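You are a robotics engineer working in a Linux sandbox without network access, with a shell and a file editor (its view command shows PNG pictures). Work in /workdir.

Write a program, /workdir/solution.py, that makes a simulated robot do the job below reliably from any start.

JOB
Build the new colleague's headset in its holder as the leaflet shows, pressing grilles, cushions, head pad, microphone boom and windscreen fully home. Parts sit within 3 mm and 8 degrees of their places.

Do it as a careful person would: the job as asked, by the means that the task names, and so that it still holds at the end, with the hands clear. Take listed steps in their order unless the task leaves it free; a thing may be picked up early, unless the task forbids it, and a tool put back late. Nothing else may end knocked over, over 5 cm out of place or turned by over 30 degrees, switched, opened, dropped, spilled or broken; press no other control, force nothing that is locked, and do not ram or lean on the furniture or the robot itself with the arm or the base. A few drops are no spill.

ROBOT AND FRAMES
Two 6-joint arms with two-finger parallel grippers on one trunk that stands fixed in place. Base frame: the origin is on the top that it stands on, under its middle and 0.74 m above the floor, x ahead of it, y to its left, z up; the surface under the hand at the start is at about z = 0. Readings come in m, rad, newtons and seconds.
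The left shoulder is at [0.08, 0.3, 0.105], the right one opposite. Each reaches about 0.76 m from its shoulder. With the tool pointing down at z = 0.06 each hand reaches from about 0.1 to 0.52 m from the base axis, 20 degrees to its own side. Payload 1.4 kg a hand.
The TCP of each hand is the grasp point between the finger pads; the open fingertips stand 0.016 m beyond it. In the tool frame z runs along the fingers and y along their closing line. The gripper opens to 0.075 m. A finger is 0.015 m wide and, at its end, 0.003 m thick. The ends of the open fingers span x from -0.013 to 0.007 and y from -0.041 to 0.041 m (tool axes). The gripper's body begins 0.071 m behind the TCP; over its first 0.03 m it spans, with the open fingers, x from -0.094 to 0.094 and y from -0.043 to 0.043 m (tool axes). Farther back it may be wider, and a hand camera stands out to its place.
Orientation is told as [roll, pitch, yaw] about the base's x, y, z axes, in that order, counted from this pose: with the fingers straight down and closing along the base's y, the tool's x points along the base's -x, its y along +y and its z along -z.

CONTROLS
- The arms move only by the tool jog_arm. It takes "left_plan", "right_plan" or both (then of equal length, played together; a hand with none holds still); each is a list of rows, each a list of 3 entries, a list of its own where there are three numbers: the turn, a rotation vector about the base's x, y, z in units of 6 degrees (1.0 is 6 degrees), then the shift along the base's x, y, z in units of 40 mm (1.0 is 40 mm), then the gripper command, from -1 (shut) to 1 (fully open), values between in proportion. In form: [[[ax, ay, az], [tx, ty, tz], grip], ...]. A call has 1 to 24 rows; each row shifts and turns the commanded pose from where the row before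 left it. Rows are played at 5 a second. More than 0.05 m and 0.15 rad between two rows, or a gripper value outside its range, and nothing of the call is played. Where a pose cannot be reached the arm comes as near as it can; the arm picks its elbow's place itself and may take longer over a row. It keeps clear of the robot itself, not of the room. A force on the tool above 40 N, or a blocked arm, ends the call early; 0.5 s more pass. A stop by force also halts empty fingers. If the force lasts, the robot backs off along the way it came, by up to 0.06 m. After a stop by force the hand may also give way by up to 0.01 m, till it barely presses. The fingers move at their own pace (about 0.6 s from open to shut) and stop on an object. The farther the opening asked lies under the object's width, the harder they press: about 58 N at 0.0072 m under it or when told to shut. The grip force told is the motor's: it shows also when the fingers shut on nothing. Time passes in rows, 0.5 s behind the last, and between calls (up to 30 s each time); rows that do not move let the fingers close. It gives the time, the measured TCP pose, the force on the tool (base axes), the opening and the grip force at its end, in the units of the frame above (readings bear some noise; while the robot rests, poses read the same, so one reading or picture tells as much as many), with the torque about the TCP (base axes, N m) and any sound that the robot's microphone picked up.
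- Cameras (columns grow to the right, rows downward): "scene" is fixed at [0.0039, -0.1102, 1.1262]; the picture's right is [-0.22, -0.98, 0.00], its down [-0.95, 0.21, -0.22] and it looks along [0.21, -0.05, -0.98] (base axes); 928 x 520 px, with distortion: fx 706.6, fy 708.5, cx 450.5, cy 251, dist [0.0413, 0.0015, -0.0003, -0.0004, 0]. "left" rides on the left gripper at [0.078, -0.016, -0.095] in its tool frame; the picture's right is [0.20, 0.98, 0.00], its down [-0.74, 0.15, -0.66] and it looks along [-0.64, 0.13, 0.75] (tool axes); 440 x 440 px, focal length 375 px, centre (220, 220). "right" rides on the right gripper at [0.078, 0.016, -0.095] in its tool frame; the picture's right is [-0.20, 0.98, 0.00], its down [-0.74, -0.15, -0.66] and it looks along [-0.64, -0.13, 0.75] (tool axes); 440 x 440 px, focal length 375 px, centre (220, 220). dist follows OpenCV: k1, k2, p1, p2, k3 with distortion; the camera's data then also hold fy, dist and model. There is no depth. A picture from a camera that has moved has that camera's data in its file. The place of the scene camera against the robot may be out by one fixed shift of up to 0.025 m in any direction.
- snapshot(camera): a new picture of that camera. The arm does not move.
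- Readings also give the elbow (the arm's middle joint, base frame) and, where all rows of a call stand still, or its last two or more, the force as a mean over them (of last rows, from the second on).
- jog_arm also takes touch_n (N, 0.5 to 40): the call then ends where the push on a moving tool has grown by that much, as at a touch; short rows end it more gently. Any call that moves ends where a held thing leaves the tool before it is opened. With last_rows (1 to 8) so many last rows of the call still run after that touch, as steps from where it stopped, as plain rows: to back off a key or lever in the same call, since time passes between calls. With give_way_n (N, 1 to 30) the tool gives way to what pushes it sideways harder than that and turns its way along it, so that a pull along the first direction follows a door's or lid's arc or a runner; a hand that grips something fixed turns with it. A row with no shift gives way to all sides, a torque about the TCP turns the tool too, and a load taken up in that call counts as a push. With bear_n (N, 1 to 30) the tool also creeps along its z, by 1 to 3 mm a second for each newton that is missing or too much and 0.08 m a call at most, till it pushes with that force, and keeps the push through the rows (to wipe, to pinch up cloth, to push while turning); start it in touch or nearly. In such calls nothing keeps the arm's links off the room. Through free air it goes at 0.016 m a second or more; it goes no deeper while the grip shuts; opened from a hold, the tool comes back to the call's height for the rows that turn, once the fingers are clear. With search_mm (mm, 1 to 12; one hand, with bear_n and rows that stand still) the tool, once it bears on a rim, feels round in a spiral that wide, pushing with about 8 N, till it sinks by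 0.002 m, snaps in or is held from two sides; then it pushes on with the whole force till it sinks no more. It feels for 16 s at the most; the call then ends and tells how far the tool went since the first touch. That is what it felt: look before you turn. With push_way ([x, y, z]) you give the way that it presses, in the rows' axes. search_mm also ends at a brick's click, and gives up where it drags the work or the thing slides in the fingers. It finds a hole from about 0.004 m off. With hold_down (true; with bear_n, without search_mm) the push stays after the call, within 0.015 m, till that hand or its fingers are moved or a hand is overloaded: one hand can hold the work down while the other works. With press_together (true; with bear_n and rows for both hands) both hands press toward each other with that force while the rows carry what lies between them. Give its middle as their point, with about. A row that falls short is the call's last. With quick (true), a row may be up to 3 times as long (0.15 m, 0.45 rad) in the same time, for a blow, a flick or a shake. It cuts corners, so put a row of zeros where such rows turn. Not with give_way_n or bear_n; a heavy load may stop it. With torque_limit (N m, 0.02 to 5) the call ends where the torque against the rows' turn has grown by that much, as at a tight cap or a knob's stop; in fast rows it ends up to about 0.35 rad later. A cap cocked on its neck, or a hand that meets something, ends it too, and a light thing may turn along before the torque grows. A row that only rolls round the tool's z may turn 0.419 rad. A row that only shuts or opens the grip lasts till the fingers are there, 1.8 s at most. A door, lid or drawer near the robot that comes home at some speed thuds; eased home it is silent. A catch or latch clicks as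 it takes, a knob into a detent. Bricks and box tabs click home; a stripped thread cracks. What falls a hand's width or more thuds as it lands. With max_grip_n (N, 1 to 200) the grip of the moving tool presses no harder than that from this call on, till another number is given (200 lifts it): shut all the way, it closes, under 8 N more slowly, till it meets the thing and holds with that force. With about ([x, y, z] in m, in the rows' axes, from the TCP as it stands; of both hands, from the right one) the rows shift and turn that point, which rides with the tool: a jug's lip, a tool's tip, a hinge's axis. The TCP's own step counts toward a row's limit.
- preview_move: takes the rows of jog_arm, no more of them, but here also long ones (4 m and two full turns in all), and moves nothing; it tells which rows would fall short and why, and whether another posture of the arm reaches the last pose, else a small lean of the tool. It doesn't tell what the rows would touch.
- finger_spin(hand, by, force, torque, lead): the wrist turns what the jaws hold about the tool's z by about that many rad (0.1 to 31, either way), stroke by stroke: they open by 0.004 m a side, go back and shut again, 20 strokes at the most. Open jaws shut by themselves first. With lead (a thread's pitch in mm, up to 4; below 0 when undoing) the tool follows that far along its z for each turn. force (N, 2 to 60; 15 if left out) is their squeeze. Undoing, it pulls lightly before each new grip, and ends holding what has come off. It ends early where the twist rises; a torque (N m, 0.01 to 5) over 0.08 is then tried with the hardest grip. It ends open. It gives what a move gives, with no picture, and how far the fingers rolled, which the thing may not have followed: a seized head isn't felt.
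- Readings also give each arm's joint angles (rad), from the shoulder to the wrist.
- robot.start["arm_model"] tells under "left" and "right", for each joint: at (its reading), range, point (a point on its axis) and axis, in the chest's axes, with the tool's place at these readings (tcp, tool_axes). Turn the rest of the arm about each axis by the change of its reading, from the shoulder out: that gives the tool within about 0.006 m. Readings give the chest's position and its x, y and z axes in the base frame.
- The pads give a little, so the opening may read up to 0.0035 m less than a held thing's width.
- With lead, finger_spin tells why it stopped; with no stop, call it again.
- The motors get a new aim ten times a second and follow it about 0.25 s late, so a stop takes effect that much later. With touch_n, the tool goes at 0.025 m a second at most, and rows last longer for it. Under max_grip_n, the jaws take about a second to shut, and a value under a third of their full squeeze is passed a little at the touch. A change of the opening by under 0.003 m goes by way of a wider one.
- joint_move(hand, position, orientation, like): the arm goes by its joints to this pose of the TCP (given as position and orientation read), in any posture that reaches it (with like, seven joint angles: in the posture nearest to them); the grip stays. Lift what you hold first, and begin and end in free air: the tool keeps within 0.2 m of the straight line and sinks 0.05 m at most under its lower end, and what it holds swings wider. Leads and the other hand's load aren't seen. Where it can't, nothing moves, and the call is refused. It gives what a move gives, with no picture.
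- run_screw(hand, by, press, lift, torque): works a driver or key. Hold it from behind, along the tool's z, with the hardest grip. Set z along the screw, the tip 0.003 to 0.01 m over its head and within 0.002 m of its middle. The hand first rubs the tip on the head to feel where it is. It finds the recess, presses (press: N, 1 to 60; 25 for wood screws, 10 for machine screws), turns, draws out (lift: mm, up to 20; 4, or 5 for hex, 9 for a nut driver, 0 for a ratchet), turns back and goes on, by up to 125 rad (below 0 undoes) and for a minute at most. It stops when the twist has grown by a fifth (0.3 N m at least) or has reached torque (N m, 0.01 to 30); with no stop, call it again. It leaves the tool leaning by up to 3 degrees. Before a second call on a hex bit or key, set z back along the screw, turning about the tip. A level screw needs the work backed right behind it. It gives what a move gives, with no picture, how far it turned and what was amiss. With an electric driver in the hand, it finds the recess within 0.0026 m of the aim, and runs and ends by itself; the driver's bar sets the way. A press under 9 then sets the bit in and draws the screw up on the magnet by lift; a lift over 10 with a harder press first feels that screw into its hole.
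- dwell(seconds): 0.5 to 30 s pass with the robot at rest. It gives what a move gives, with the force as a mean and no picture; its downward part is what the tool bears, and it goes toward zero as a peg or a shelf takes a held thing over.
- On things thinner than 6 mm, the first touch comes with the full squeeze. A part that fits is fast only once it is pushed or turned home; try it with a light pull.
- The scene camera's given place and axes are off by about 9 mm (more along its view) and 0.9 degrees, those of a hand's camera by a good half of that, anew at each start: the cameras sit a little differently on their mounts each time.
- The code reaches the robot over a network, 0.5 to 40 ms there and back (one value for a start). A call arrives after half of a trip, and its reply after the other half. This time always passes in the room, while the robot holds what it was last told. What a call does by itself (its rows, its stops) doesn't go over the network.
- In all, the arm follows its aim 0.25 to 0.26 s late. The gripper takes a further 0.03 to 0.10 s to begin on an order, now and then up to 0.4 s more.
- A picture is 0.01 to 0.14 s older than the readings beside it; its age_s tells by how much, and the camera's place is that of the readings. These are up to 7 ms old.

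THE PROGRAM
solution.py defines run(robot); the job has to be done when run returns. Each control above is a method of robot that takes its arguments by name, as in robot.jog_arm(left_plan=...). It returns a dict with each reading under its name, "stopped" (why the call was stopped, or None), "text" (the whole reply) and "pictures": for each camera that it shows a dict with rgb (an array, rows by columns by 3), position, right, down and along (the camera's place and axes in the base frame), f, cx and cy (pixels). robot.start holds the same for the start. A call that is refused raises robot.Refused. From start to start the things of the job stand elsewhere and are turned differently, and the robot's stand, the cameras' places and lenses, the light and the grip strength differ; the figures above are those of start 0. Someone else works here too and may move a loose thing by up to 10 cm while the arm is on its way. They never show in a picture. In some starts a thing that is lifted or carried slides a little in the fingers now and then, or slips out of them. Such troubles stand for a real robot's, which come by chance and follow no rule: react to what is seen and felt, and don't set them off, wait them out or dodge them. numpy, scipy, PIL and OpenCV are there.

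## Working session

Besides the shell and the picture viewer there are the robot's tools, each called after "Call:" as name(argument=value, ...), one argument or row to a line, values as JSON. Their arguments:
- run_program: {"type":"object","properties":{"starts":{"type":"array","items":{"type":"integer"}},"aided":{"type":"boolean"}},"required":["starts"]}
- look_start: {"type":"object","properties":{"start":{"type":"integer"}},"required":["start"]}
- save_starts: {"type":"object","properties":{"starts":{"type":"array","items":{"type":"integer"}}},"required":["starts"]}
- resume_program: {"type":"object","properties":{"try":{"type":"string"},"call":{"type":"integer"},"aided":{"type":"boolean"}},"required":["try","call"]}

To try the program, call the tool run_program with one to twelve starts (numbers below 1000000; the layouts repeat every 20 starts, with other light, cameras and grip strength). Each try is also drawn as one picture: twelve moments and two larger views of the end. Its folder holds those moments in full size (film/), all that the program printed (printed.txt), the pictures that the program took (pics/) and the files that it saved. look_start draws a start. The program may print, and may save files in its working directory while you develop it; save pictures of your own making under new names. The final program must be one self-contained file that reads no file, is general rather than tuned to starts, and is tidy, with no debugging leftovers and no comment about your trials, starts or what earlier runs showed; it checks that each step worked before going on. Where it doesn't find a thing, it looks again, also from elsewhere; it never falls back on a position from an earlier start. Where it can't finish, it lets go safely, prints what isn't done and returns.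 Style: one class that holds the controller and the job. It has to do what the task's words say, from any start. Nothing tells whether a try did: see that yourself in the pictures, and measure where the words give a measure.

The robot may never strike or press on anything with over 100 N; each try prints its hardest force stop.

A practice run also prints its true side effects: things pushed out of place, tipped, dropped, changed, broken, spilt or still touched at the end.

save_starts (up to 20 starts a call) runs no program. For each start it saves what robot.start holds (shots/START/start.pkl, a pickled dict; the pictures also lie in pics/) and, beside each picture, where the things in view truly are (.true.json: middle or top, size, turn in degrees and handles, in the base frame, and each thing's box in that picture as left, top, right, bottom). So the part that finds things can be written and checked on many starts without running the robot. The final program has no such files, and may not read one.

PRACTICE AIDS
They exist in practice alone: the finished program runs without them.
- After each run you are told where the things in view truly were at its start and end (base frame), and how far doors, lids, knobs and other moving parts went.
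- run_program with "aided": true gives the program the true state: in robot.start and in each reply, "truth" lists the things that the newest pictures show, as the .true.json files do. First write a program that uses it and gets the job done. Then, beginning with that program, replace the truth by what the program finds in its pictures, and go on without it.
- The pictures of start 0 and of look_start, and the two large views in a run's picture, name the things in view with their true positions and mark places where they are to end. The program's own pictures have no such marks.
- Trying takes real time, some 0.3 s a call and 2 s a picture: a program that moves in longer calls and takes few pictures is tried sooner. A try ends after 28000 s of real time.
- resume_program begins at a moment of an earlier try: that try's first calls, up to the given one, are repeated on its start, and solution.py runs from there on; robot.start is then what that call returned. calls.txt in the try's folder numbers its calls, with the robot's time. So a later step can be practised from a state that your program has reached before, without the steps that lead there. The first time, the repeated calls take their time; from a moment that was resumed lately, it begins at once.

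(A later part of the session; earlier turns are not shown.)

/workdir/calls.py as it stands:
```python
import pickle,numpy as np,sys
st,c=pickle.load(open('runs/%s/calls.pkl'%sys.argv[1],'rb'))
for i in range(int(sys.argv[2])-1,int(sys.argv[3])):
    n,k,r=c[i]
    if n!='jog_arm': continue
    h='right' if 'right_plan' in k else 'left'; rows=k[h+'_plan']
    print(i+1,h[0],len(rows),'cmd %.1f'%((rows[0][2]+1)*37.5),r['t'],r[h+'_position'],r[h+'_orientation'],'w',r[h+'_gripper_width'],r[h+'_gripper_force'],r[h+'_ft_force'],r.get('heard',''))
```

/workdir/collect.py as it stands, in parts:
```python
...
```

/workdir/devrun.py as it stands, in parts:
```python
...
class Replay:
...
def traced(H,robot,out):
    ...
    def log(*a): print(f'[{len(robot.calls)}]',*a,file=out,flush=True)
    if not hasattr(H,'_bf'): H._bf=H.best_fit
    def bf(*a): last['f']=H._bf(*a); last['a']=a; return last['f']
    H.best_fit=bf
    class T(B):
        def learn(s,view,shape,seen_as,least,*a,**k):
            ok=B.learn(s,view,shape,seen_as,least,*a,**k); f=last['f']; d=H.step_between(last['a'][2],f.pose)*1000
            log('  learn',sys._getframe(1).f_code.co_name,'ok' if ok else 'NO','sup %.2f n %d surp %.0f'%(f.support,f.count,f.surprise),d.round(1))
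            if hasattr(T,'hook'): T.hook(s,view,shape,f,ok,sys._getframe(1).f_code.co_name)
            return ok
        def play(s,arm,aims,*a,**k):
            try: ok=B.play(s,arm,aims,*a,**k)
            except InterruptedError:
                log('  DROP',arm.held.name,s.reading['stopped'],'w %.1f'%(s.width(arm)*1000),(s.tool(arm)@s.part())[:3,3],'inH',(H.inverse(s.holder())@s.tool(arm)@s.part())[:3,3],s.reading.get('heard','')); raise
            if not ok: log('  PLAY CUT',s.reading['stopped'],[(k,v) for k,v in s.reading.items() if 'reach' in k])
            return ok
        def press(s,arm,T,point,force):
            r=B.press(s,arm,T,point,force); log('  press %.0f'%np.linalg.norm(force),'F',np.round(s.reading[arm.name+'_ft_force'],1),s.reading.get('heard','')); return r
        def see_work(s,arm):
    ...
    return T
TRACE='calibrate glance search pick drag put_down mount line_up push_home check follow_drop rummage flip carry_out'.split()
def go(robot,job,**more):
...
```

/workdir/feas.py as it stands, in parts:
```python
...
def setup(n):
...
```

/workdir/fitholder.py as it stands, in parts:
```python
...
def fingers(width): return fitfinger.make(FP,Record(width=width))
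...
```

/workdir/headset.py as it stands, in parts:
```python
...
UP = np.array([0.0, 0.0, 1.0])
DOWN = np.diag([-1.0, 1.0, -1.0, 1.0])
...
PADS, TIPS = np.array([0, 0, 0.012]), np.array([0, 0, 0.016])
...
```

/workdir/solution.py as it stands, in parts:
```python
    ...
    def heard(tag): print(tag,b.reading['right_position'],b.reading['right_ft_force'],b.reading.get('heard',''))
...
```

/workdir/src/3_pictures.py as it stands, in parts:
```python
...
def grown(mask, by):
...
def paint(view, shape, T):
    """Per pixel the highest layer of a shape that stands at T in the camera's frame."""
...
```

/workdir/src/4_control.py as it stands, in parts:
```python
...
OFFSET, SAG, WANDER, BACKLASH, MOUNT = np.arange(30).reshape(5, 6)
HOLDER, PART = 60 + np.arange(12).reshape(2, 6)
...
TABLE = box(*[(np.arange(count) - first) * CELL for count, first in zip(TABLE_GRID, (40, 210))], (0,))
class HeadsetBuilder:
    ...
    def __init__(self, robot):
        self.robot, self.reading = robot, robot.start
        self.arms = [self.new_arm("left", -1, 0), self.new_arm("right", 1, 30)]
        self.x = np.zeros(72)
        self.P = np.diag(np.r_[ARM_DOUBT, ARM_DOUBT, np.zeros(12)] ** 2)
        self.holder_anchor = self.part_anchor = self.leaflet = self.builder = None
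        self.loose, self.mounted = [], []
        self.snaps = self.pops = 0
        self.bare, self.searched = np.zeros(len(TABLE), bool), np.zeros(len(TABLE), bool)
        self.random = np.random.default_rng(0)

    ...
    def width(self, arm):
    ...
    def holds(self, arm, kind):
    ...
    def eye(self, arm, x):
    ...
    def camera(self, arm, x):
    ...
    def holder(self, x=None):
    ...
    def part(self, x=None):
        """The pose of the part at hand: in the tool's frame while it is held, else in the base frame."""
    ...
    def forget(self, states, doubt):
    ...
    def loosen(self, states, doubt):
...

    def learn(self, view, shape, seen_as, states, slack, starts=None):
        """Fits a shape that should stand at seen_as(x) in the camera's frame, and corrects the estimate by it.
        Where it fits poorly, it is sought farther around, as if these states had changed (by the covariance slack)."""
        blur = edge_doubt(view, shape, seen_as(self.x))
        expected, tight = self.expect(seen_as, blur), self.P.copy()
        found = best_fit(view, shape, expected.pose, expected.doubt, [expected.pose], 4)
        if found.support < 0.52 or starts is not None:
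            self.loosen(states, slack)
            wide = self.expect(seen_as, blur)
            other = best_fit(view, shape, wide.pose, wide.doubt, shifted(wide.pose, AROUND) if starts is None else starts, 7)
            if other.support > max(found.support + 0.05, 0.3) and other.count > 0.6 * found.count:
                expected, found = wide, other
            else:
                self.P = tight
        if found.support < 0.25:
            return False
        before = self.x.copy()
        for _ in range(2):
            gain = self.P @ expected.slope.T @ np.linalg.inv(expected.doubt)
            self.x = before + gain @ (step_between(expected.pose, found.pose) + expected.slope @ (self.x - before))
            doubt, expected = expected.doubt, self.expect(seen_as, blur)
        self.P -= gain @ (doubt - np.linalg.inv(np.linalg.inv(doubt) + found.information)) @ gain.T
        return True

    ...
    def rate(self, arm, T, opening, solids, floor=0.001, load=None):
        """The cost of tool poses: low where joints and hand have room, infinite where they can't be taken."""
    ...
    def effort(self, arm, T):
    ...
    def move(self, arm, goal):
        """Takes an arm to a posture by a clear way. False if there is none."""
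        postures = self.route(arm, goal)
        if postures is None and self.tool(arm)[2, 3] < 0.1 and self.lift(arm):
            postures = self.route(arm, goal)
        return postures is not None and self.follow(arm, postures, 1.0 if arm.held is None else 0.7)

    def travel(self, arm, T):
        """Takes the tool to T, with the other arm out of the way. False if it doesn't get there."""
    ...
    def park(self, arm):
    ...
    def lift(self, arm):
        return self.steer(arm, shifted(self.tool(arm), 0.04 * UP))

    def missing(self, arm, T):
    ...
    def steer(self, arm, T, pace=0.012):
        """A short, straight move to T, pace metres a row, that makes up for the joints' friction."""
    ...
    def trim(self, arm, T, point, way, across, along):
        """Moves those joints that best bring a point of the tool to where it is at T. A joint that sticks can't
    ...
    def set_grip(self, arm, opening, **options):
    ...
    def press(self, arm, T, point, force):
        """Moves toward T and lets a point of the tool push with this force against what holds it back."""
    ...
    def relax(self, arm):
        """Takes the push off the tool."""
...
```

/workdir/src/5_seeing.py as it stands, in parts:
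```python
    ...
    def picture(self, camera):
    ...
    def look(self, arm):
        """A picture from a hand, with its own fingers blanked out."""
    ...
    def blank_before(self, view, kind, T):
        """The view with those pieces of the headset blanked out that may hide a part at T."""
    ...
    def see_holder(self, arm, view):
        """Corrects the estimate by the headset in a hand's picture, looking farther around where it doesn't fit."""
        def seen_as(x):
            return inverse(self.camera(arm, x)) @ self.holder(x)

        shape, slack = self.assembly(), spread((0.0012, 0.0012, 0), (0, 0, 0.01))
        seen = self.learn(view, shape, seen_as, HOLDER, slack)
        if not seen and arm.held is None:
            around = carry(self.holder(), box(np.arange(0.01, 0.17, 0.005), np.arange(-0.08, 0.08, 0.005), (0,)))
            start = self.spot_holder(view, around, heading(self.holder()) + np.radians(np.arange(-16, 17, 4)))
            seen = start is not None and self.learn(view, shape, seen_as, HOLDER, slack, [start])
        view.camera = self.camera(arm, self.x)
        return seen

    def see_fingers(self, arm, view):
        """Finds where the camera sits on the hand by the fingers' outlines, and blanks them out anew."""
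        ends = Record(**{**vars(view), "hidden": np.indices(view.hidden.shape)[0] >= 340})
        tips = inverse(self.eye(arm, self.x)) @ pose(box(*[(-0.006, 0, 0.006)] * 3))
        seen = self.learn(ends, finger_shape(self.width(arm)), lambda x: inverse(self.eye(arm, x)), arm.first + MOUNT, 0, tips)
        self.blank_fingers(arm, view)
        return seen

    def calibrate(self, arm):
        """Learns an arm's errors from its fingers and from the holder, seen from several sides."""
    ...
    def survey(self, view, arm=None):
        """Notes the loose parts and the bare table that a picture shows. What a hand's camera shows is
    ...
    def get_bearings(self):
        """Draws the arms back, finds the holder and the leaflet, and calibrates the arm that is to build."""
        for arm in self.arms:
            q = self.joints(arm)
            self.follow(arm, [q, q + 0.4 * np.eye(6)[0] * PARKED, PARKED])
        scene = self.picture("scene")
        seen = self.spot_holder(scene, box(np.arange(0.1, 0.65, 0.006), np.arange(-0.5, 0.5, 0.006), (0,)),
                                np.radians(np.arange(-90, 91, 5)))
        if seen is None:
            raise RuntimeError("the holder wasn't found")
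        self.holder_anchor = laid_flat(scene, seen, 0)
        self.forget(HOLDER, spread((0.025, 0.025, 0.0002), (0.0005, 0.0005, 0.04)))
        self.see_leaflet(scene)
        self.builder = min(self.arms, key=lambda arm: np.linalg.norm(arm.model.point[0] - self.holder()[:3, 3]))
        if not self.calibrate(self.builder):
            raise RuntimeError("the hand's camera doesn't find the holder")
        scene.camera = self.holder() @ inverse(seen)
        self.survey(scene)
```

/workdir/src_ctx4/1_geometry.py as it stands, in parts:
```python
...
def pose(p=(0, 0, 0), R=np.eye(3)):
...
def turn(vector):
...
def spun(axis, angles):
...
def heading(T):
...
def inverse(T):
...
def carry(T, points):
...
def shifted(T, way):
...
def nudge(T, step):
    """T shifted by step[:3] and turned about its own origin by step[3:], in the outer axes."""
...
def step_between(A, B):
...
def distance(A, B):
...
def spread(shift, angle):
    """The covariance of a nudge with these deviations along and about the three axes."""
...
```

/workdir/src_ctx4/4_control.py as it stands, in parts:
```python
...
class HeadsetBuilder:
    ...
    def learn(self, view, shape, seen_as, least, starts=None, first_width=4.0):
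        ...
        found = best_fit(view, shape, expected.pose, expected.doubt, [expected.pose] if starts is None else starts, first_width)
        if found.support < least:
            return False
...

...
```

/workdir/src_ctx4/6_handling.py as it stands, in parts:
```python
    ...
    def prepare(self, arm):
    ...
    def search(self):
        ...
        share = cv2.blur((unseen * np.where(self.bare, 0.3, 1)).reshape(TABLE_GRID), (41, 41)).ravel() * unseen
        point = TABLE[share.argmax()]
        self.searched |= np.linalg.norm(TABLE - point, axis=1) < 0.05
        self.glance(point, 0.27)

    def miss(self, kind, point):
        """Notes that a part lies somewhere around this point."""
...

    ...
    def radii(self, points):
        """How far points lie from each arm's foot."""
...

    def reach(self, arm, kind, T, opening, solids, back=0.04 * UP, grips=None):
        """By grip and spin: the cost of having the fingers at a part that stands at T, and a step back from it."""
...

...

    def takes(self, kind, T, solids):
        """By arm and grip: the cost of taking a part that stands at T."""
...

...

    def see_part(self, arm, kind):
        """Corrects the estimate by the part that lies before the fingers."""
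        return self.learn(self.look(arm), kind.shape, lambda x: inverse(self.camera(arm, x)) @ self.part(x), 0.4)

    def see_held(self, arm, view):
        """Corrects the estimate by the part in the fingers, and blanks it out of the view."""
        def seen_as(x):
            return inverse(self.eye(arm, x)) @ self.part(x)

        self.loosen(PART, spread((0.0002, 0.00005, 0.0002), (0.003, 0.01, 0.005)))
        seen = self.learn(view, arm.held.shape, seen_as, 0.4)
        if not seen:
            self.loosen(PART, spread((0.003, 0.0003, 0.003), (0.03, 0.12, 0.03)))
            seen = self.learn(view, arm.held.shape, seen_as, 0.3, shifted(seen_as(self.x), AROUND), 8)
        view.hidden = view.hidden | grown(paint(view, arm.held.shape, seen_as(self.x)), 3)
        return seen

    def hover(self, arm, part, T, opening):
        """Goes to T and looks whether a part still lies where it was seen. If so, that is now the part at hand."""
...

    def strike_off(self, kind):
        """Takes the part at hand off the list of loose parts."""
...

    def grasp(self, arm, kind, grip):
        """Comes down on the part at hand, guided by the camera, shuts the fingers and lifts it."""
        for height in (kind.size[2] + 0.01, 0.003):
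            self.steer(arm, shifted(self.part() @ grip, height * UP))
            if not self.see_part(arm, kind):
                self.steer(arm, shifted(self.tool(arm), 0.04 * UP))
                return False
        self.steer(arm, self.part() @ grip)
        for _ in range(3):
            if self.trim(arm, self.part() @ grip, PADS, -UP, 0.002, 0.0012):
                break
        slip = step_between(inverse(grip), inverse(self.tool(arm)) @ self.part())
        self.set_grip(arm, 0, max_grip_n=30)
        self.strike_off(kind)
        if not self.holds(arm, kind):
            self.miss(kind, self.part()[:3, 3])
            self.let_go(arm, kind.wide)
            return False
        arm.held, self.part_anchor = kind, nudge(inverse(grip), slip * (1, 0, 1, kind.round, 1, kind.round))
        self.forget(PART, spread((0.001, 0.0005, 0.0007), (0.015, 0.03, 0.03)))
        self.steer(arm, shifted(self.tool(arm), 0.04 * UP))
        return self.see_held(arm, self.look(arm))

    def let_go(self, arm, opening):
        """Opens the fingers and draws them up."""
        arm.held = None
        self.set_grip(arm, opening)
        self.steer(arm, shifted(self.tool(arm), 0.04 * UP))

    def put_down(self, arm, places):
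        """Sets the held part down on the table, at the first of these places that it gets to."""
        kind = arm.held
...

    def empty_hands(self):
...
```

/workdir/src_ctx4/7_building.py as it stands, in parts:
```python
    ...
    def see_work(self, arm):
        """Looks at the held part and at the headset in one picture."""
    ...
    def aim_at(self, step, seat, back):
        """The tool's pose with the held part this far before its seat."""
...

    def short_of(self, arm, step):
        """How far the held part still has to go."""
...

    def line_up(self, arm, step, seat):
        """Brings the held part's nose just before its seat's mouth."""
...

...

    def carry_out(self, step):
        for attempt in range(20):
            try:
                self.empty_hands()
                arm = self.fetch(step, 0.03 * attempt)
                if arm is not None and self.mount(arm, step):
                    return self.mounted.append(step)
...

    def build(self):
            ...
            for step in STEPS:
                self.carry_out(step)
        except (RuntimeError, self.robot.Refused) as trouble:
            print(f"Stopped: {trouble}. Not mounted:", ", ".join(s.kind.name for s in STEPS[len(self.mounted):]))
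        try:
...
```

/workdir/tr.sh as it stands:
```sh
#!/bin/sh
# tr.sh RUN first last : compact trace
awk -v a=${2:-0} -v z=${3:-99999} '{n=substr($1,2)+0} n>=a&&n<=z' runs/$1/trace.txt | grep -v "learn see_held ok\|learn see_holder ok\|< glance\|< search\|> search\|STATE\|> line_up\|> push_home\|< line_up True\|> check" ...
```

```bash
cd /workdir && cat > ed.py <<'E'
def sub(f,a,b):
    s=open('/workdir/src/'+f).read(); assert s.count(a)==1,(f,s.count(a),a); open('/workdir/src/'+f,'w').write(s.replace(a,b))
def span(f,a,b,new):
    s=open('/workdir/src/'+f).read(); i=s.index(a); j=s.index(b,i) if b else len(s); open('/workdir/src/'+f,'w').write(s[:i]+new+s[j:])
E
python3 - <<'E'
from ed import *
f='4_control.py'
sub(f,'def learn(self, view, shape, seen_as, states, slack, starts=None):','def learn(self, view, shape, seen_as, states, slack, least=0.25, starts=None):')
sub(f,'max(found.support + 0.05, 0.3) and','max(found.support, least) + 0.05 and')
sub(f,'if found.support < 0.25:','if found.support < least:')
f='5_seeing.py'
sub(f,'''        seen = self.learn(view, shape, seen_as, HOLDER, slack)
''','''        seen = self.learn(view, shape, seen_as, HOLDER, slack, 0.38 if arm.held is None else 0.25)
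''')
sub(f,'HOLDER, slack, [start])','HOLDER, slack, 0.3, [start])')
sub(f,'arm.first + MOUNT, 0, tips)','arm.first + MOUNT, 0, 0.35, tips)')
f='6_handling.py'
sub(f,'''        point = TABLE[share.argmax()]
''','''        if share.max() < 0.02:
            return self.look_afresh()
        point = TABLE[share.argmax()]
''')
sub(f,'''    def miss(self''','''    def look_afresh(self):
        """Draws the arms back and starts the search anew from a picture of the whole table."""
        for arm in self.arms:
            self.park(arm)
        scene = self.picture("scene")
        scene.camera = self.holder() @ self.scene_eye
        self.searched[:] = False
        self.survey(scene)

    def miss(self''')
sub('5_seeing.py','''        scene.camera = self.holder() @ inverse(seen)
''','''        self.scene_eye = inverse(seen)
        scene.camera = self.holder() @ self.scene_eye
''')
sub('4_control.py','self.leaflet = self.builder = None','self.leaflet = self.scene_eye = None')
sub('5_seeing.py','''        self.builder = min(self.arms, key=lambda arm: np.linalg.norm(arm.model.point[0] - self.holder()[:3, 3]))
        if not self.calibrate(self.builder):
            raise RuntimeError("the hand's camera doesn't find the holder")
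''','''        self.prepare(self.arms[self.radii(self.holder()[:3, 3]).argmin()])
''')
span(f,'    def reach(self','    def takes(','''    def reach(self, arm, kind, T, opening, solids, back=0.04 * UP, grips=None, lean=np.pi / 2):
        """By grip and spin: the cost of having the fingers at a part that stands at T, and a step back from it."""
        tools = T @ kind.spins @ (kind.grips if grips is None else grips)[:, None]
        upright = -tools[..., 2, 2]
        return (self.rate(arm, tools, opening, solids) + self.rate(arm, shifted(tools, back), opening, solids)
                + np.where(upright > np.cos(lean), 4 - 4 * upright, np.inf) + 0.05 * self.effort(arm, tools))

    def reach_seat(self, arm, step, grips=None):
        """By grip and spin: the cost of bringing a part to its seat. The camera should be able to see its nose."""
        H, grips = self.holder(), step.kind.grips if grips is None else grips
        back = -H[:3, :3] @ step.way * (step.stroke + 0.015)
        return (self.reach(arm, step.kind, H @ step.seat, step.kind.ajar, self.solids(frame=False), back, grips, step.lean)
                + 2 * np.linalg.norm(arm.model.point[0] - (H @ step.seat)[:3, 3]) + 1.5 * (grips[:, :3, 0] @ step.kind.nose < 0)[:, None])

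''')
span(f,'    def see_part(','    def hover(','''    def see_part(self, arm, kind):
        """Corrects the estimate by the part that lies before the fingers."""
        return self.learn(self.look(arm), kind.shape, lambda x: inverse(self.camera(arm, x)) @ self.part(x),
                          PART, spread((0.002, 0.002, 0.001), 0.05), 0.3)

    def see_held(self, arm, view):
        """Corrects the estimate by the part in the fingers, and blanks it out of the view."""
        def seen_as(x):
            return inverse(self.eye(arm, x)) @ self.part(x)

        self.loosen(PART, spread((0.0002, 0.00005, 0.0002), (0.003, 0.01, 0.005)))
        seen = self.learn(self.blank_before(view, arm.held, self.tool(arm) @ self.part()), arm.held.shape, seen_as,
                          PART, spread((0.003, 0.0003, 0.003), (0.03, 0.12, 0.03)))
        view.hidden = view.hidden | grown(paint(view, arm.held.shape, seen_as(self.x)), 3)
        return seen

''')
span(f,'    def grasp(','    def put_down(','''    def grasp(self, arm, kind, grip):
        """Comes down on the part at hand, guided by the camera, shuts the fingers and lifts it."""
        there = all(self.steer(arm, shifted(self.part() @ grip, height * UP)) and self.see_part(arm, kind)
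                    for height in (kind.size[2] + 0.01, 0.003)) and self.steer(arm, self.part() @ grip)
        for _ in range(4 * there):
            if self.trim(arm, self.part() @ grip, PADS, -UP, 0.0015, 0.001):
                break
        if not there or distance(self.tool(arm), self.part() @ grip) > 0.004:
            self.lift(arm)
            return False
        slip = step_between(inverse(grip), inverse(self.tool(arm)) @ self.part())
        self.set_grip(arm, 0, max_grip_n=30)
        self.strike_off(kind)
        if not self.holds(arm, kind):
            self.miss(kind, self.part()[:3, 3])
            self.let_go(arm, kind.wide)
            return False
        arm.held, self.part_anchor = kind, nudge(inverse(grip), slip * (1, 0, 1, kind.round, 1, kind.round))
        self.forget(PART, spread((0.001, 0.0005, 0.001), (0.015, 0.03, 0.03)))
        self.lift(arm)
        return self.see_held(arm, self.look(arm))

    def let_go(self, arm, opening):
        """Opens the fingers, less wide where they meet something, and draws them up."""
        arm.held, shut = None, self.width(arm)
        self.set_grip(arm, opening)
        if self.width(arm) < opening - 0.0009:
            self.set_grip(arm, (shut + self.width(arm)) / 2 + 0.0005)
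        self.lift(arm)

''')
sub(f,'''        self.steer(arm, shifted(self.tool(arm), 0.04 * UP))
        self.miss(kind, point)''','''        self.lift(arm)
        self.miss(kind, point)''')
f='7_building.py'
span(f,'    def line_up(','    def carry_out(','''    def unlatched(self):
        """How many of the mounted parts' catches are open, by the sounds heard."""
        return sum(s.snaps for s in self.mounted) - self.snaps + self.pops

    def line_up(self, arm, step, seat):
        """Brings the held part's nose just before its seat's mouth."""
        way = self.holder()[:3, :3] @ step.way
        self.steer(arm, self.aim_at(step, seat, step.stroke + 0.003))
        for tolerance in (0.0007, 0.0008, 0.0009, 0.001, 0.0012, 0.0014, 0.0016):
            if not self.see_work(arm):
                return False
            if self.trim(arm, self.aim_at(step, seat, step.stroke + 0.002), self.nose(step), way, tolerance, 0.002):
                break
        return distance(self.tool(arm), self.aim_at(step, seat, step.stroke + 0.002)) < 0.005

    def push_home(self, arm, step, seat):
        """Pushes the held part in, harder each time it sticks, till it snaps or, if it only rests there, is down."""
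        way, snaps, stuck = self.holder()[:3, :3] @ step.way, self.snaps, 0
        for _ in range(len(step.forces) + 6):
            short, force, nose = self.short_of(arm, step), step.forces[stuck], self.nose(step)
            if self.unlatched() > 0 or (force > 10 and short > step.stroke - 0.001):
                return False
            rock = step.wobble * (stuck > 2) * np.array([0, np.cos(2.4 * stuck), np.sin(2.4 * stuck)])
            aim = self.aim_at(step, seat @ pose(step.kind.nose, turn(rock)) @ pose(-step.kind.nose), max(short - 0.008, min(short, 0) - 0.002))
            self.press(arm, aim, nose, way * force)
            if self.snaps > snaps:
                return True
            self.loosen(HOLDER, spread((0.0003, 0.0003, 0), (0, 0, 0.003)))
            self.see_work(arm)
            if not step.snaps and self.short_of(arm, step) < 0.0013:
                return True
            stuck += short - self.short_of(arm, step) < 0.003
            if stuck == len(step.forces):
                break
        return not step.wobble and self.short_of(arm, step) < 0.0017

    def mount(self, arm, step):
        """Puts the held part into its seat and lets go. False if it didn't get there."""
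        kind = step.kind
        cost = self.reach_seat(arm, step, inverse(self.part())[None])[0]
        seat = step.seat @ kind.spins[cost.argmin()]
        if not (np.isfinite(cost.min()) and self.travel(arm, self.aim_at(step, seat, step.stroke + 0.018))):
            return False
        for _ in range(4):
            home = self.see_work(arm) and self.line_up(arm, step, seat) and self.push_home(arm, step, seat)
            self.relax(arm)
            if home:
                self.let_go(arm, kind.ajar)
                self.loosen(HOLDER, spread((0.0005, 0.0005, 0), (0, 0, 0.005)))
                return self.check(arm, step, seat)
            self.steer(arm, self.aim_at(step, seat, step.stroke + 0.012), 0.005)
            if self.unlatched() > 0:
                break
        return False

    def check(self, arm, step, seat):
        """Looks whether the part that was let go sits in its seat."""
        self.mounted.append(step)
        self.see_holder(arm, self.look(arm))
        self.mounted.pop()
        return True

    def poke(self, step):
        """Presses a mounted part on with the fingertips till a catch snaps."""
        H, solids, snaps = self.holder(), self.solids(frame=False), self.snaps
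        way, leans = H[:3, :3] @ step.way, np.radians([0, 12, -12, 24, -24])
        hands = (spun(2, heading(H) + np.radians([[90], [-90]])) @ spun(1, leans) @ DOWN @ pose(-TIPS)).reshape(-1, 4, 4)
        tools = shifted(hands, carry(H @ step.seat, [step.poke[:3]])[0])
        cost = np.array([self.rate(arm, shifted(tools, -0.012 * way), step.poke[3], solids) + 4 * tools[:, 2, 2]
                         + 2 * np.linalg.norm(arm.model.point[0] - H[:3, 3]) for arm in self.arms])
        which, best = np.unravel_index(cost.argmin(), cost.shape)
        arm, tool = self.arms[which], inverse(H) @ tools[best]
        self.prepare(arm)
        arm.grip = step.poke[3]
        if np.isfinite(cost.min()) and self.travel(arm, shifted(self.holder() @ tool, 0.02 * (UP - way))):
            self.see_holder(arm, self.look(arm))
            self.steer(arm, shifted(self.holder() @ tool, -0.006 * way))
            for force in sorted(set(step.forces))[1:]:
                if self.snaps == snaps:
                    self.press(arm, self.holder() @ tool, TIPS, way * force)
            self.relax(arm)
            self.steer(arm, shifted(self.holder() @ tool, -0.006 * way))
            self.lift(arm)

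    def fasten(self):
        """Presses the mounted parts home again, the latest first, as long as a catch is open."""
        for step in [s for s in self.mounted[::-1] if s.snaps] * 2:
            if self.unlatched() > 0:
                self.poke(step)
        if self.unlatched() > 0:
            print("One of these parts wasn't heard to snap in:", ", ".join(s.kind.name for s in self.mounted if s.snaps))
        self.snaps += self.unlatched()

''')
sub(f,'''    def short_of(''','''    def nose(self, step):
        """The held part's leading end in the tool's frame."""
        return carry(self.part(), [step.kind.nose])[0]

    def short_of(''')
sub(f,'''                self.empty_hands()
                arm = self.fetch''','''                self.empty_hands()
                self.fasten()
                arm = self.fetch''')
sub(f,'''                self.carry_out(step)
''','''                self.carry_out(step)
            self.fasten()
''')
E
sed -i "s/def learn(s,view,shape,seen_as,least,\*a,\*\*k):/def learn(s,view,shape,seen_as,*a,**k):/" devrun.py
python3 - <<'E'
s=open('/workdir/devrun.py').read()
a=s.index("            ok=B.learn("); b=s.index("            log('  learn'")
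s=s[:a]+"""            last['all']=[]; x0=s.x.copy(); G=seen_as(s.x); ok=B.learn(s,view,shape,seen_as,*a,**k); N=seen_as(s.x)
            f,last['a']=min(last['all'],key=lambda fa:np.linalg.norm(H.step_between(fa[0].pose,N)*(1,1,1,.03,.03,.03))) if ok else max(last['all'],key=lambda fa:fa[0].support); d=H.step_between(G,f.pose)*1000
"""+s[b:]
s=s.replace("last['a']=a; return","last['a']=a; last.setdefault('all',[]).append((last['f'],a)); return")
s=s.replace("'ok' if ok else 'NO',","('ok' if f is last['all'][0][0] else 'WIDE %.2f'%last['all'][0][0].support) if ok else 'NO',")
s=s.replace("TRACE='calibrate","TRACE='poke look_afresh calibrate")
s=s.replace("            if not ok: log('  PLAY CUT'","            if s.reading.get('heard'): log('  HEARD',s.reading['heard'])\n            if not ok: log('  PLAY CUT'")
s=s.replace(",s.reading.get('heard','')); return r","); return r")
open('/workdir/devrun.py','w').write(s)
E
sh mk.sh && cp shim.py solution.py && python3 -c "import headset" && cat mk.sh && python3 feas.py 2>&1 | tail -22
```

```text
cat src/[0-9]*.py > headset.py
skip 11 ['radio board', 'headset battery', 'speaker', 'speaker', 'speaker grille', 'ear cushion', 'speaker grille', 'ear cushion', 'head pad', 'microphone boom', 'foam windscreen']
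12   0 boa R0.6:0.7 bat R0.5:0.7 spe R0.6:0.7,0.6 0.5 gri R0.6:0.6,0.7 0.5 cus R0.7:1.6,0.7 0.6 pad R0.8:0.9 boo R0.8:1.2 win R0.6:0.7
      13 windscreen [ 0.676 -0.285] r 0.62 yaw 174 gap 0.192 inH [ 0.147 -0.33 ]
13  45 boa R0.7:1.5 bat R0.7:0.8 spe R0.6:0.7,0.7 0.7 gri R0.6:0.7,0.7 0.7 cus R0.8:0.8,1.2 0.8 pad R1.1:f boo L1.2:1.5 win R2.8:D
      14 speaker [ 0.686 -0.154] r 0.64 yaw -3 gap 0.043 inH [ 0.247 -0.344]
14  45 boa R0.7:2.8 bat R0.7:0.8 spe R0.7:0.9,D 0.6 gri R0.7:0.9,0.7 0.6 cus R0.8:0.9,0.8 0.8 pad L0.9:1.3 boo L1.1:1.3 win R2.2:f
skip 15 ['radio board', 'headset battery', 'speaker', 'speaker', 'speaker grille', 'ear cushion', 'speaker grille', 'ear cushion', 'head pad', 'microphone boom', 'foam windscreen', 'headset frame']
skip 16 ['radio board', 'headset battery', 'speaker', 'speaker', 'speaker grille', 'ear cushion', 'speaker grille', 'ear cushion', 'head pad', 'microphone boom', 'foam windscreen']
      17 cushion [ 0.772 -0.278] r 0.71 yaw 35 gap 0.169 inH [ 0.22  -0.392]
      17 windscreen [ 0.66  -0.424] r 0.61 yaw 127 gap 0.261 inH [ 0.037 -0.416]
17  45 boa R0.7:1.4 bat R0.7:0.8 spe R0.6:0.7,0.9 0.7 gri R0.6:1.0,0.7 0.7 cus R0.8:0.8,D 0.8 pad R1.1: boo L1.2:1.3 win R2.8:D
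skip 18 ['radio board', 'headset battery', 'speaker', 'speaker', 'speaker grille', 'ear cushion', 'speaker grille', 'ear cushion', 'head pad', 'microphone boom', 'foam windscreen', 'headset frame']
skip 19 ['radio board', 'headset battery', 'speaker', 'speaker', 'speaker grille', 'ear cushion', 'speaker grille', 'ear cushion', 'head pad', 'microphone boom', 'foam windscreen', 'headset frame']
```

```bash
cd /workdir && python3 - <<'E'
from feas import *
np.set_printoptions(precision=1)
for n in (0,1,3,5,9,13,14):
    b=setup(n)
    if b is None: continue
    b.loose=[]
    for i in (9,10):
        b.mounted=STEPS[:i]; s=STEPS[i]; print(n,'%.0f'%(heading(b.holder())/DEG),s.kind.name[:5],np.round((b.holder()@s.seat)[:2,3]*1000))
        for a in b.arms:
            c=b.reach_seat(a,s)
            if np.isfinite(c).any(): print('   ',a.name[0],c.min(1),(np.array(ANY_ROLL)[c.argmin(1)]*np.isfinite(c.min(1)))[[c.min(1).argmin()]])
E
```

```text
0 0 micro [182. -50.]
    l [3.  2.4 inf 2.5 inf 2.7 inf 3.  0.8 1.  0.9 inf 1.  inf inf inf] [0]
    r [2.8 2.2 inf 2.3 inf 2.7 inf 3.7 0.8 1.1 0.7 inf 0.8 inf 1.5 inf] [0]
0 0 winds [120. -50.]
    l [2.7 inf 2.6 inf 2.7 inf 3.5 inf inf inf inf inf inf inf inf inf] [10]
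    r [2.9 3.  2.9 3.3 2.8 inf 3.5 inf 1.5 1.5 1.9 1.7 inf inf inf inf] [30]
1 0 micro [ 182. -100.]
    l [3.1 2.5 inf 2.6 inf 2.8 inf 3.  1.  1.  1.  1.2 1.2 inf inf inf] [0]
    r [2.7 2.1 inf 2.2 inf 2.4 inf 2.6 0.9 inf 0.7 inf 0.7 inf 1.  inf] [-10]
1 0 winds [ 120. -100.]
    l [2.6 2.7 2.5 inf 2.7 inf 3.4 inf inf inf inf inf inf inf inf inf] [0]
    r [2.1 2.2 2.2 2.4 2.3 2.6 3.  3.1 0.9 0.8 1.  0.8 1.2 inf 1.4 inf] [10]
3 45 micro [ 235. -189.]
    l [3.4 3.1 inf inf inf inf inf inf 1.4 1.2 inf 1.3 inf 2.8 inf inf] [-10]
    r [2.6 2.1 inf 2.4 inf 3.  inf inf inf inf inf inf inf inf inf inf] [0]
3 45 winds [ 191. -233.]
    l [inf inf inf inf inf inf 4.6 inf inf inf inf inf inf inf inf inf] [0]
    r [3.6 inf 3.1 inf 2.8 inf 3.2 inf inf inf inf inf inf inf inf inf] [20]
5 -45 micro [306. 260.]
    l [2.7 2.2 inf 2.2 inf 2.4 inf 2.6 inf inf inf inf inf inf inf inf] [0]
    r [4.4 3.5 inf 3.8 inf inf inf inf 3.2 2.  2.3 3.  inf inf inf inf] [30]
5 -45 winds [262. 304.]
    l [2.1 2.1 2.1 2.3 2.2 2.5 3.  2.7 1.2 1.6 0.9 inf 0.8 inf 1.  inf] [0]
    r [inf inf inf inf 4.3 inf 4.5 inf inf inf inf inf inf inf inf inf] [30]
9 -45 micro [306. 260.]
    l [2.8 2.2 inf 2.2 inf 2.4 inf 2.7 inf inf inf inf inf inf inf inf] [0]
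    r [4.4 3.5 inf 3.8 inf inf inf inf 3.2 2.  2.3 3.  inf inf inf inf] [30]
9 -45 winds [262. 304.]
    l [2.1 2.2 2.2 2.3 2.3 2.5 3.1 2.7 1.2 1.6 0.9 inf 0.8 inf 1.  inf] [0]
    r [inf inf inf inf 4.3 inf 4.5 inf inf inf inf inf inf inf inf inf] [30]
13 45 micro [ 235. -189.]
    l [3.4 3.1 inf inf inf inf inf inf 1.4 1.2 inf 1.3 inf 2.8 inf inf] [-10]
    r [2.7 2.1 inf 2.4 inf 3.  inf inf inf inf inf inf inf inf inf inf] [0]
13 45 winds [ 191. -233.]
    l [inf inf inf inf inf inf 4.6 inf inf inf inf inf inf inf inf inf] [0]
    r [3.6 inf 3.1 inf 2.8 inf 3.2 inf inf inf inf inf inf inf inf inf] [20]
14 45 micro [ 164. -118.]
    l [3.5 inf inf inf inf inf inf inf inf 1.1 inf 1.1 inf 2.1 inf inf] [0]
    r [2.7 2.1 inf 2.2 inf 2.4 inf 2.6 inf inf inf inf inf inf inf inf] [0]
14 45 winds [ 120. -162.]
    r [2.4 3.1 2.2 inf 2.3 inf 2.9 inf inf inf inf inf inf inf inf inf] [-10]
```

Call:
run_program(
  starts=[3,7,10,12,15,16,25,29],
)

```text
start 3: the program ran to its end; ended at 901 s after 578 calls; force stops 0; side effects: none; picture: runs/031_start3/film.png
truly, at the start (base frame, m): radio board middle [0.293, 0.061, 0.006], turned 81.0 degrees; headset battery middle [0.22, -0.308, 0.006], turned -114.0 degrees; speaker middle [0.201, 0.016, 0.006], turned 159.0 degrees; speaker middle [0.624, -0.327, 0.006], turned 98.0 degrees; speaker grille middle [0.225, -0.212, 0.005], turned -178.0 degrees; ear cushion middle [0.287, 0.214, 0.013], turned -88.0 degrees; speaker grille middle [0.274, -0.344, 0.005], turned -103.0 degrees; ear cushion middle [0.566, -0.244, 0.013], turned -96.0 degrees; head pad middle [0.462, -0.276, 0.012], turned -79.0 degrees; microphone boom middle [0.099, 0.11, 0.006], turned 72.0 degrees; foam windscreen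 middle [0.719, -0.221, 0.011], turned 6.0 degrees; headset frame middle [0.378, -0.117, 0.041], turned -45.0 degrees; leaflet middle [0.565, 0.043, 0.133], turned -44.0 degrees
truly, at the end (base frame, m): speaker grille middle [0.375, -0.191, 0.055], turned 114.0 degrees; ear cushion middle [0.375, -0.191, 0.057], turned 165.0 degrees; speaker grille middle [0.305, -0.119, 0.055], turned -106.0 degrees; ear cushion middle [0.305, -0.119, 0.057], turned -2.0 degrees; head pad middle [0.445, -0.052, 0.044], turned -46.0 degrees; microphone boom middle [0.235, -0.187, 0.038], turned -46.0 degrees; foam windscreen middle [0.191, -0.23, 0.038], turned 133.0 degrees; headset frame middle [0.379, -0.117, 0.041], turned -46.0 degrees
cpu 41

start 7: the program ran to its end; ended at 108 s after 56 calls; force stops 0; side effects: headset board on the floor; picture: runs/031_start7/film.png
truly, at the start (base frame, m): radio board middle [0.117, -0.179, 0.006], turned -170.0 degrees; headset battery middle [0.539, -0.532, 0.006], turned 63.0 degrees; speaker middle [0.136, 0.036, 0.006], turned 83.0 degrees; speaker middle [0.581, -0.193, 0.006], turned 90.0 degrees; ear cushion middle [0.248, 0.035, 0.013], turned 75.0 degrees; speaker grille middle [0.449, -0.418, 0.005], turned -156.0 degrees; ear cushion middle [0.457, -0.283, 0.013], turned -120.0 degrees; head pad middle [0.41, -0.333, 0.012], turned -32.0 degrees; microphone boom middle [0.273, 0.214, 0.006], turned 11.0 degrees; foam windscreen middle [0.575, -0.411, 0.011], turned 81.0 degrees; headset frame middle [0.378, -0.117, 0.041], turned -45.0 degrees; leaflet middle [0.558, 0.063, 0.133], turned -45.0 degrees
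truly, at the end (base frame, m): headset battery middle [0.539, -0.532, 0.006], turned 63.0 degrees; speaker middle [0.136, 0.036, 0.006], turned 83.0 degrees; speaker middle [0.581, -0.193, 0.006], turned 90.0 degrees; speaker grille middle [0.099, 0.155, 0.005], turned -122.0 degrees; ear cushion middle [0.248, 0.035, 0.013], turned 75.0 degrees; speaker grille middle [0.449, -0.418, 0.005], turned -156.0 degrees; ear cushion middle [0.535, -0.325, 0.013], turned -130.0 degrees; head pad middle [0.41, -0.333, 0.012], turned -32.0 degrees; microphone boom middle [0.273, 0.214, 0.006], turned 11.0 degrees; foam windscreen middle [0.575, -0.411, 0.011], turned 81.0 degrees; headset frame middle [0.189, -0.461, 0.011], turned -15.0 degrees
Stopped: the left hand's camera doesn't find the holder. Not mounted: battery, speaker, speaker, grille, grille, cushion, cushion, head pad, microphone boom, windscreen
cpu 11

start 10: the program ran to its end; ended at 764 s after 535 calls; force stops 25, the hardest at 54 N; side effects: none; picture: runs/031_start10/film.png
truly, at the start (base frame, m): radio board middle [0.242, 0.011, 0.006], turned 138.0 degrees; headset battery middle [0.183, -0.41, 0.006], turned 93.0 degrees; speaker middle [0.385, 0.117, 0.006], turned 131.0 degrees; speaker middle [0.159, -0.266, 0.006], turned 141.0 degrees; speaker grille middle [0.14, 0.214, 0.005], turned -69.0 degrees; ear cushion middle [0.483, 0.177, 0.013], turned 140.0 degrees; speaker grille middle [0.135, -0.161, 0.005], turned -65.0 degrees; head pad middle [0.084, -0.466, 0.012], turned 132.0 degrees; microphone boom middle [0.276, 0.138, 0.006], turned 10.0 degrees; foam windscreen middle [0.302, -0.466, 0.011], turned 32.0 degrees; leaflet middle [0.523, -0.147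, 0.133], turned -94.0 degrees; headset frame middle [0.284, -0.15, 0.041], turned -90.0 degrees
truly, at the end (base frame, m): headset battery middle [0.228, -0.2, 0.04], turned 89.0 degrees; speaker middle [0.23, -0.099, 0.052], turned 110.0 degrees; speaker middle [0.115, -0.007, 0.006], turned 134.0 degrees; speaker grille middle [0.14, 0.214, 0.005], turned -69.0 degrees; ear cushion middle [0.483, 0.177, 0.013], turned 140.0 degrees; speaker grille middle [0.135, -0.161, 0.005], turned -65.0 degrees; ear cushion middle [0.304, -0.382, 0.013], turned -140.0 degrees; head pad middle [0.084, -0.466, 0.012], turned 132.0 degrees; microphone boom middle [0.276, 0.138, 0.006], turned 10.0 degrees; foam windscreen middle [0.302, -0.466, 0.011], turned 32.0 degrees; headset frame middle [0.284, -0.151, 0.041], turned -91.0 degrees
Stopped: the speaker doesn't get into its place. Not mounted: speaker, grille, grille, cushion, cushion, head pad, microphone boom, windscreen
cpu 52

start 12: the program ran to its end; ended at 681 s after 375 calls; force stops 0; side effects: headset grille0 is still touched; picture: runs/031_start12/film.png
truly, at the start (base frame, m): radio board middle [0.136, -0.11, 0.006], turned 172.0 degrees; headset battery middle [0.254, -0.339, 0.006], turned 32.0 degrees; speaker middle [0.247, 0.148, 0.006], turned 19.0 degrees; speaker middle [0.401, -0.434, 0.006], turned 97.0 degrees; speaker grille middle [0.131, 0.007, 0.005], turned -69.0 degrees; ear cushion middle [0.24, 0.253, 0.013], turned 7.0 degrees; speaker grille middle [0.067, -0.498, 0.005], turned -116.0 degrees; ear cushion middle [0.291, -0.616, 0.013], turned -164.0 degrees; head pad middle [0.205, -0.4, 0.012], turned -58.0 degrees; microphone boom middle [0.466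, 0.106, 0.006], turned 2.0 degrees; foam windscreen middle [0.443, -0.597, 0.011], turned -26.0 degrees; headset frame middle [0.334, -0.2, 0.041], turned -90.0 degrees; leaflet middle [0.577, -0.204, 0.133], turned -88.0 degrees
truly, at the end (base frame, m): speaker middle [0.28, -0.251, 0.052], turned -86.0 degrees; speaker grille middle [0.282, -0.251, 0.075], turned -60.0 degrees; ear cushion middle [0.24, 0.253, 0.013], turned 7.0 degrees; speaker grille middle [0.28, -0.15, 0.056], turned -120.0 degrees; ear cushion middle [0.291, -0.616, 0.013], turned -164.0 degrees; head pad middle [0.205, -0.4, 0.012], turned -58.0 degrees; microphone boom middle [0.466, 0.106, 0.006], turned 2.0 degrees; foam windscreen middle [0.443, -0.597, 0.011], turned -26.0 degrees; headset frame middle [0.334, -0.2, 0.041], turned -90.0 degrees; leaflet middle [0.577, -0.204, 0.133], turned -88.0 degrees
Stopped: the grille can't be set down. Not mounted: grille, cushion, cushion, head pad, microphone boom, windscreen
The hands aren't clear: the grille can't be set down
cpu 43

start 15: the program ran to its end; ended at 8 s after 3 calls; force stops 0; side effects: none; picture: runs/031_start15/film.png
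truly, at the start (base frame, m): radio board middle [0.423, -0.006, 0.006], turned 64.0 degrees; headset battery middle [0.209, -0.384, 0.006], turned 75.0 degrees; speaker middle [0.264, -0.027, 0.006], turned -60.0 degrees; speaker middle [0.261, -0.481, 0.006], turned 149.0 degrees; speaker grille middle [0.168, -0.008, 0.005], turned -71.0 degrees; ear cushion middle [0.469, 0.169, 0.013], turned 4.0 degrees; speaker grille middle [0.328, -0.688, 0.005], turned -48.0 degrees; ear cushion middle [0.394, -0.451, 0.013], turned -56.0 degrees; head pad middle [0.318, -0.566, 0.012], turned -120.0 degrees; microphone boom middle [0.344, 0.11, 0.006], turned 25.0 degrees; foam windscreen middle [0.457, -0.575, 0.011], turned -27.0 degrees; headset frame middle [0.334, -0.2, 0.041], turned -90.0 degrees
truly, at the end (base frame, m): radio board middle [0.423, -0.006, 0.006], turned 64.0 degrees; headset battery middle [0.209, -0.384, 0.006], turned 75.0 degrees; speaker middle [0.264, -0.027, 0.006], turned -60.0 degrees; speaker middle [0.261, -0.481, 0.006], turned 149.0 degrees; speaker grille middle [0.168, -0.008, 0.005], turned -71.0 degrees; ear cushion middle [0.469, 0.169, 0.013], turned 4.0 degrees; speaker grille middle [0.328, -0.688, 0.005], turned -48.0 degrees; ear cushion middle [0.394, -0.451, 0.013], turned -56.0 degrees; head pad middle [0.318, -0.566, 0.012], turned -120.0 degrees; microphone boom middle [0.344, 0.11, 0.006], turned 25.0 degrees; foam windscreen middle [0.457, -0.575, 0.011], turned -27.0 degrees; headset frame middle [0.334, -0.2, 0.041], turned -90.0 degrees
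Stopped: the holder wasn't found. Not mounted: radio board, battery, speaker, speaker, grille, grille, cushion, cushion, head pad, microphone boom, windscreen
cpu 1

start 16: the program ran to its end; ended at 795 s after 269 calls; force stops 0; side effects: none; picture: runs/031_start16/film.png
truly, at the start (base frame, m): radio board middle [0.158, -0.244, 0.006], turned -88.0 degrees; headset battery middle [0.2, -0.293, 0.006], turned -145.0 degrees; speaker middle [0.289, 0.229, 0.006], turned -23.0 degrees; speaker middle [0.03, -0.471, 0.006], turned 110.0 degrees; speaker grille middle [0.214, 0.165, 0.005], turned 19.0 degrees; ear cushion middle [0.162, -0.037, 0.013], turned -17.0 degrees; speaker grille middle [0.268, -0.427, 0.005], turned 15.0 degrees; ear cushion middle [0.133, -0.619, 0.013], turned 46.0 degrees; head pad middle [0.462, -0.517, 0.012], turned -18.0 degrees; microphone boom middle [0.256, 0.035, 0.006], turned 32.0 degrees; foam windscreen middle [0.403, -0.455, 0.011], turned 9.0 degrees
truly, at the end (base frame, m): radio board middle [0.096, -0.216, 0.006], turned -87.0 degrees; headset battery middle [0.2, -0.293, 0.006], turned -145.0 degrees; speaker middle [0.289, 0.229, 0.006], turned -23.0 degrees; speaker middle [0.03, -0.471, 0.006], turned 110.0 degrees; speaker grille middle [0.214, 0.165, 0.005], turned 19.0 degrees; ear cushion middle [0.162, -0.037, 0.013], turned -17.0 degrees; speaker grille middle [0.268, -0.427, 0.005], turned 15.0 degrees; ear cushion middle [0.133, -0.619, 0.013], turned 46.0 degrees; head pad middle [0.462, -0.517, 0.012], turned -18.0 degrees; microphone boom middle [0.256, 0.035, 0.006], turned 32.0 degrees; foam windscreen middle [0.403, -0.455, 0.011], turned 9.0 degrees; headset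 frame middle [0.334, -0.2, 0.041], turned -90.0 degrees
Stopped: no radio board was found. Not mounted: radio board, battery, speaker, speaker, grille, grille, cushion, cushion, head pad, microphone boom, windscreen
cpu 68

start 25: the program ran to its end; ended at 783 s after 375 calls; force stops 1, the hardest at 40 N; side effects: none; picture: runs/031_start25/film.png
truly, at the start (base frame, m): radio board middle [0.762, 0.395, 0.006], turned -150.0 degrees; headset battery middle [0.132, 0.162, 0.006], turned 72.0 degrees; speaker middle [0.787, 0.318, 0.006], turned -172.0 degrees; speaker middle [0.179, 0.138, 0.006], turned 33.0 degrees; speaker grille middle [0.232, 0.226, 0.005], turned 148.0 degrees; ear cushion middle [0.433, 0.346, 0.013], turned 69.0 degrees; speaker grille middle [0.194, 0.043, 0.005], turned 152.0 degrees; ear cushion middle [-0.026, -0.135, 0.013], turned -147.0 degrees; head pad middle [0.164, -0.054, 0.012], turned 165.0 degrees; microphone boom middle [0.604, 0.237, 0.006], turned -37.0 degrees; foam windscreen middle [0.161, -0.229, 0.011], turned -70.0 degrees; headset frame middle [0.378, 0.117, 0.041], turned -135.0 degrees; leaflet middle [0.558, -0.063, 0.133], turned -135.0 degrees
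truly, at the end (base frame, m): radio board middle [0.604, 0.351, 0.006], turned -149.0 degrees; headset battery middle [0.132, 0.162, 0.006], turned 72.0 degrees; speaker middle [0.787, 0.318, 0.006], turned -172.0 degrees; speaker middle [0.179, 0.138, 0.006], turned 33.0 degrees; speaker grille middle [0.232, 0.226, 0.005], turned 148.0 degrees; ear cushion middle [0.433, 0.346, 0.013], turned 69.0 degrees; speaker grille middle [0.194, 0.043, 0.005], turned 152.0 degrees; head pad middle [0.164, -0.054, 0.012], turned 165.0 degrees; microphone boom middle [0.604, 0.237, 0.006], turned -37.0 degrees; foam windscreen middle [0.161, -0.229, 0.011], turned -70.0 degrees; headset frame middle [0.378, 0.117, 0.041], turned -135.0 degrees
Stopped: the radio board doesn't get into its place. Not mounted: radio board, battery, speaker, speaker, grille, grille, cushion, cushion, head pad, microphone boom, windscreen
cpu 33

start 29: the program ran to its end; ended at 926 s after 382 calls; force stops 0; side effects: none; picture: runs/031_start29/film.png
truly, at the start (base frame, m): radio board middle [0.394, 0.318, 0.006], turned -1.0 degrees; headset battery middle [0.036, 0.097, 0.006], turned 94.0 degrees; speaker middle [0.44, 0.486, 0.006], turned -149.0 degrees; speaker middle [0.246, -0.111, 0.006], turned 146.0 degrees; speaker grille middle [0.622, 0.554, 0.005], turned -89.0 degrees; ear cushion middle [0.552, 0.162, 0.013], turned 119.0 degrees; speaker grille middle [0.298, -0.226, 0.005], turned 33.0 degrees; ear cushion middle [0.144, 0.059, 0.013], turned 180.0 degrees; head pad middle [0.167, 0.213, 0.012], turned -159.0 degrees; microphone boom middle [0.578, 0.388, 0.006], turned -63.0 degrees; foam windscreen middle [0.188, -0.06, 0.011],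 turned -6.0 degrees; leaflet middle [0.558, -0.063, 0.133], turned -135.0 degrees; headset frame middle [0.378, 0.117, 0.041], turned -135.0 degrees
truly, at the end (base frame, m): radio board middle [0.374, 0.189, 0.041], turned 46.0 degrees; headset battery middle [0.065, 0.092, 0.006], turned 89.0 degrees; speaker middle [0.44, 0.486, 0.006], turned -149.0 degrees; speaker middle [0.246, -0.111, 0.006], turned 146.0 degrees; speaker grille middle [0.622, 0.554, 0.005], turned -89.0 degrees; ear cushion middle [0.552, 0.162, 0.013], turned 119.0 degrees; speaker grille middle [0.298, -0.226, 0.005], turned 33.0 degrees; ear cushion middle [0.144, 0.059, 0.013], turned 180.0 degrees; head pad middle [0.167, 0.213, 0.012], turned -159.0 degrees; microphone boom middle [0.578, 0.388, 0.006], turned -63.0 degrees; foam windscreen middle [0.188, -0.06, 0.011], turned -6.0 degrees; headset frame middle [0.378, 0.116, 0.041], turned -135.0 degrees
Stopped: the battery doesn't get into its place. Not mounted: battery, speaker, speaker, grille, grille, cushion, cushion, head pad, microphone boom, windscreen
cpu 83
```

```bash
cd /workdir && (python3 collect.py runs/031_start3 runs/031_start7 runs/031_start10 runs/031_start12 > /tmp/c1.log 2>&1 & python3 collect.py runs/031_start16 runs/031_start25 runs/031_start29 > /tmp/c2.log 2>&1; wait); cat /tmp/c1.log /tmp/c2.log; ./tr.sh 031_start7 20 60; python3 calls.py 031_start7 42 54 | cut -c1-130; python3 pics.py runs/031_start7 110 36 40 42 44 46 48 50 52
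```

```text
runs/031_start3 261
runs/031_start7 29
runs/031_start10 202
runs/031_start12 131
runs/031_start16 17
runs/031_start25 30
runs/031_start29 57
[20] learn see_part ok sup 0.48 n 98 surp 1 [ 0.4 -0.5 0.5 -0.6 1.5 -2.9]
[28] < pick True
[28] > mount right radio board
[30] learn see_held WIDE 0.43 sup 0.63 n 39 surp 0 [ 0.1 0.8 -0.4 -55.6 10. 6.9]
[30] work True [ -0.2 0.2 21.5 -56.9 -2. 5.5] w 11.3
[32] work True [-1.1 -1.3 4.7 0.1 0.6 0.8] w 11.3
[34] work True [-0.5 0.2 4.3 6.6 2.3 -7.1] w 11.3
[35] press 0 F [-0.2 -0.5 1.8]
[36] work True [-0. -1.2 -0.5 0.6 -0.1 3.5] w 11.3
[36] < push_home True
[41] learn see_holder NO sup 0.08 n 689 surp 1 [ 1.5 0.4 0.1 -0.1 -2. 4.4]
[41] < check True
[41] < mount True
[41] < carry_out None
[41] > carry_out battery
glance [41] [43]
[43] > calibrate left
[47] learn see_fingers ok sup 0.88 n 233 surp 2 [ 1.5 -3. 1.8 3.4 0.2 10.9]
[47] learn see_holder NO sup 0.04 n 745 surp 2 [ 8.9 -2.4 6.6 6.6 -10.8 17.1]
[49] learn see_fingers ok sup 0.71 n 200 surp 0 [ 0.1 0.1 0.1 -0.1 -2.9 0.9]
[49] learn see_holder NO sup 0.04 n 572 surp 1 [ 6.7 -4.5 -1.9 8.5 4.2 8.9]
[52] learn see_fingers ok sup 0.72 n 243 surp 0 [ 0. 0. 0.1 0.5 -1. 0.6]
[52] learn see_holder NO sup 0.03 n 773 surp 1 [ -2. 6.6 0.1 -2.6 -17.4 2.4]
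[53] HEARD thud
[54] learn see_fingers WIDE 0.87 sup 0.87 n 233 surp 0 [ 0. -0. -0.1 0.5 -0. 0.4]
[54] learn see_holder NO sup 0.03 n 934 surp 1 [ -2.7 8.1 -7.8 -17.8 -1.1 -11.5]
[54] < calibrate False
42 r 19 cmd 75.0 74.4 [0.505, -0.5064, 0.0617] [-0.009, -0.36, -0.721] w 0.0132 0.1 [-2.0, 2.2, -0.8] 
44 r 16 cmd 75.0 79.5 [0.1684, -0.4687, 0.1943] [0.002, -0.431, -0.997] w 0.0132 0.1 [-0.7, -0.7, -1.6] 
45 l 24 cmd 75.0 84.9 [0.3721, 0.1038, 0.2425] [0.201, -0.504, -1.096] w 0.0749 0.1 [-1.7, 1.0, -1.8] 
46 l 10 cmd 75.0 87.9 [0.3398, -0.0174, 0.1477] [0.0, -0.345, -1.372] w 0.0749 0.2 [-0.5, 0.8, -1.4] 
48 l 10 cmd 20.0 91.1 [0.3752, -0.0658, 0.084] [0.01, -0.693, -1.895] w 0.0204 0.0 [0.4, -0.1, -0.5] 
50 l 24 cmd 45.0 97.0 [0.2914, -0.1243, 0.0748] [0.016, -0.689, -0.159] w 0.0454 0.1 [0.7, -3.5, 1.3] 
51 l 1 cmd 45.0 97.7 [0.2913, -0.1238, 0.0743] [0.019, -0.688, -0.159] w 0.0454 0.1 [-0.7, -1.4, 0.0] 
53 l 9 cmd 75.0 100.7 [0.3086, -0.1206, 0.1] [-0.007, -0.355, -0.667] w 0.0749 0.0 [-1.1, 1.4, -0.2] thud
```

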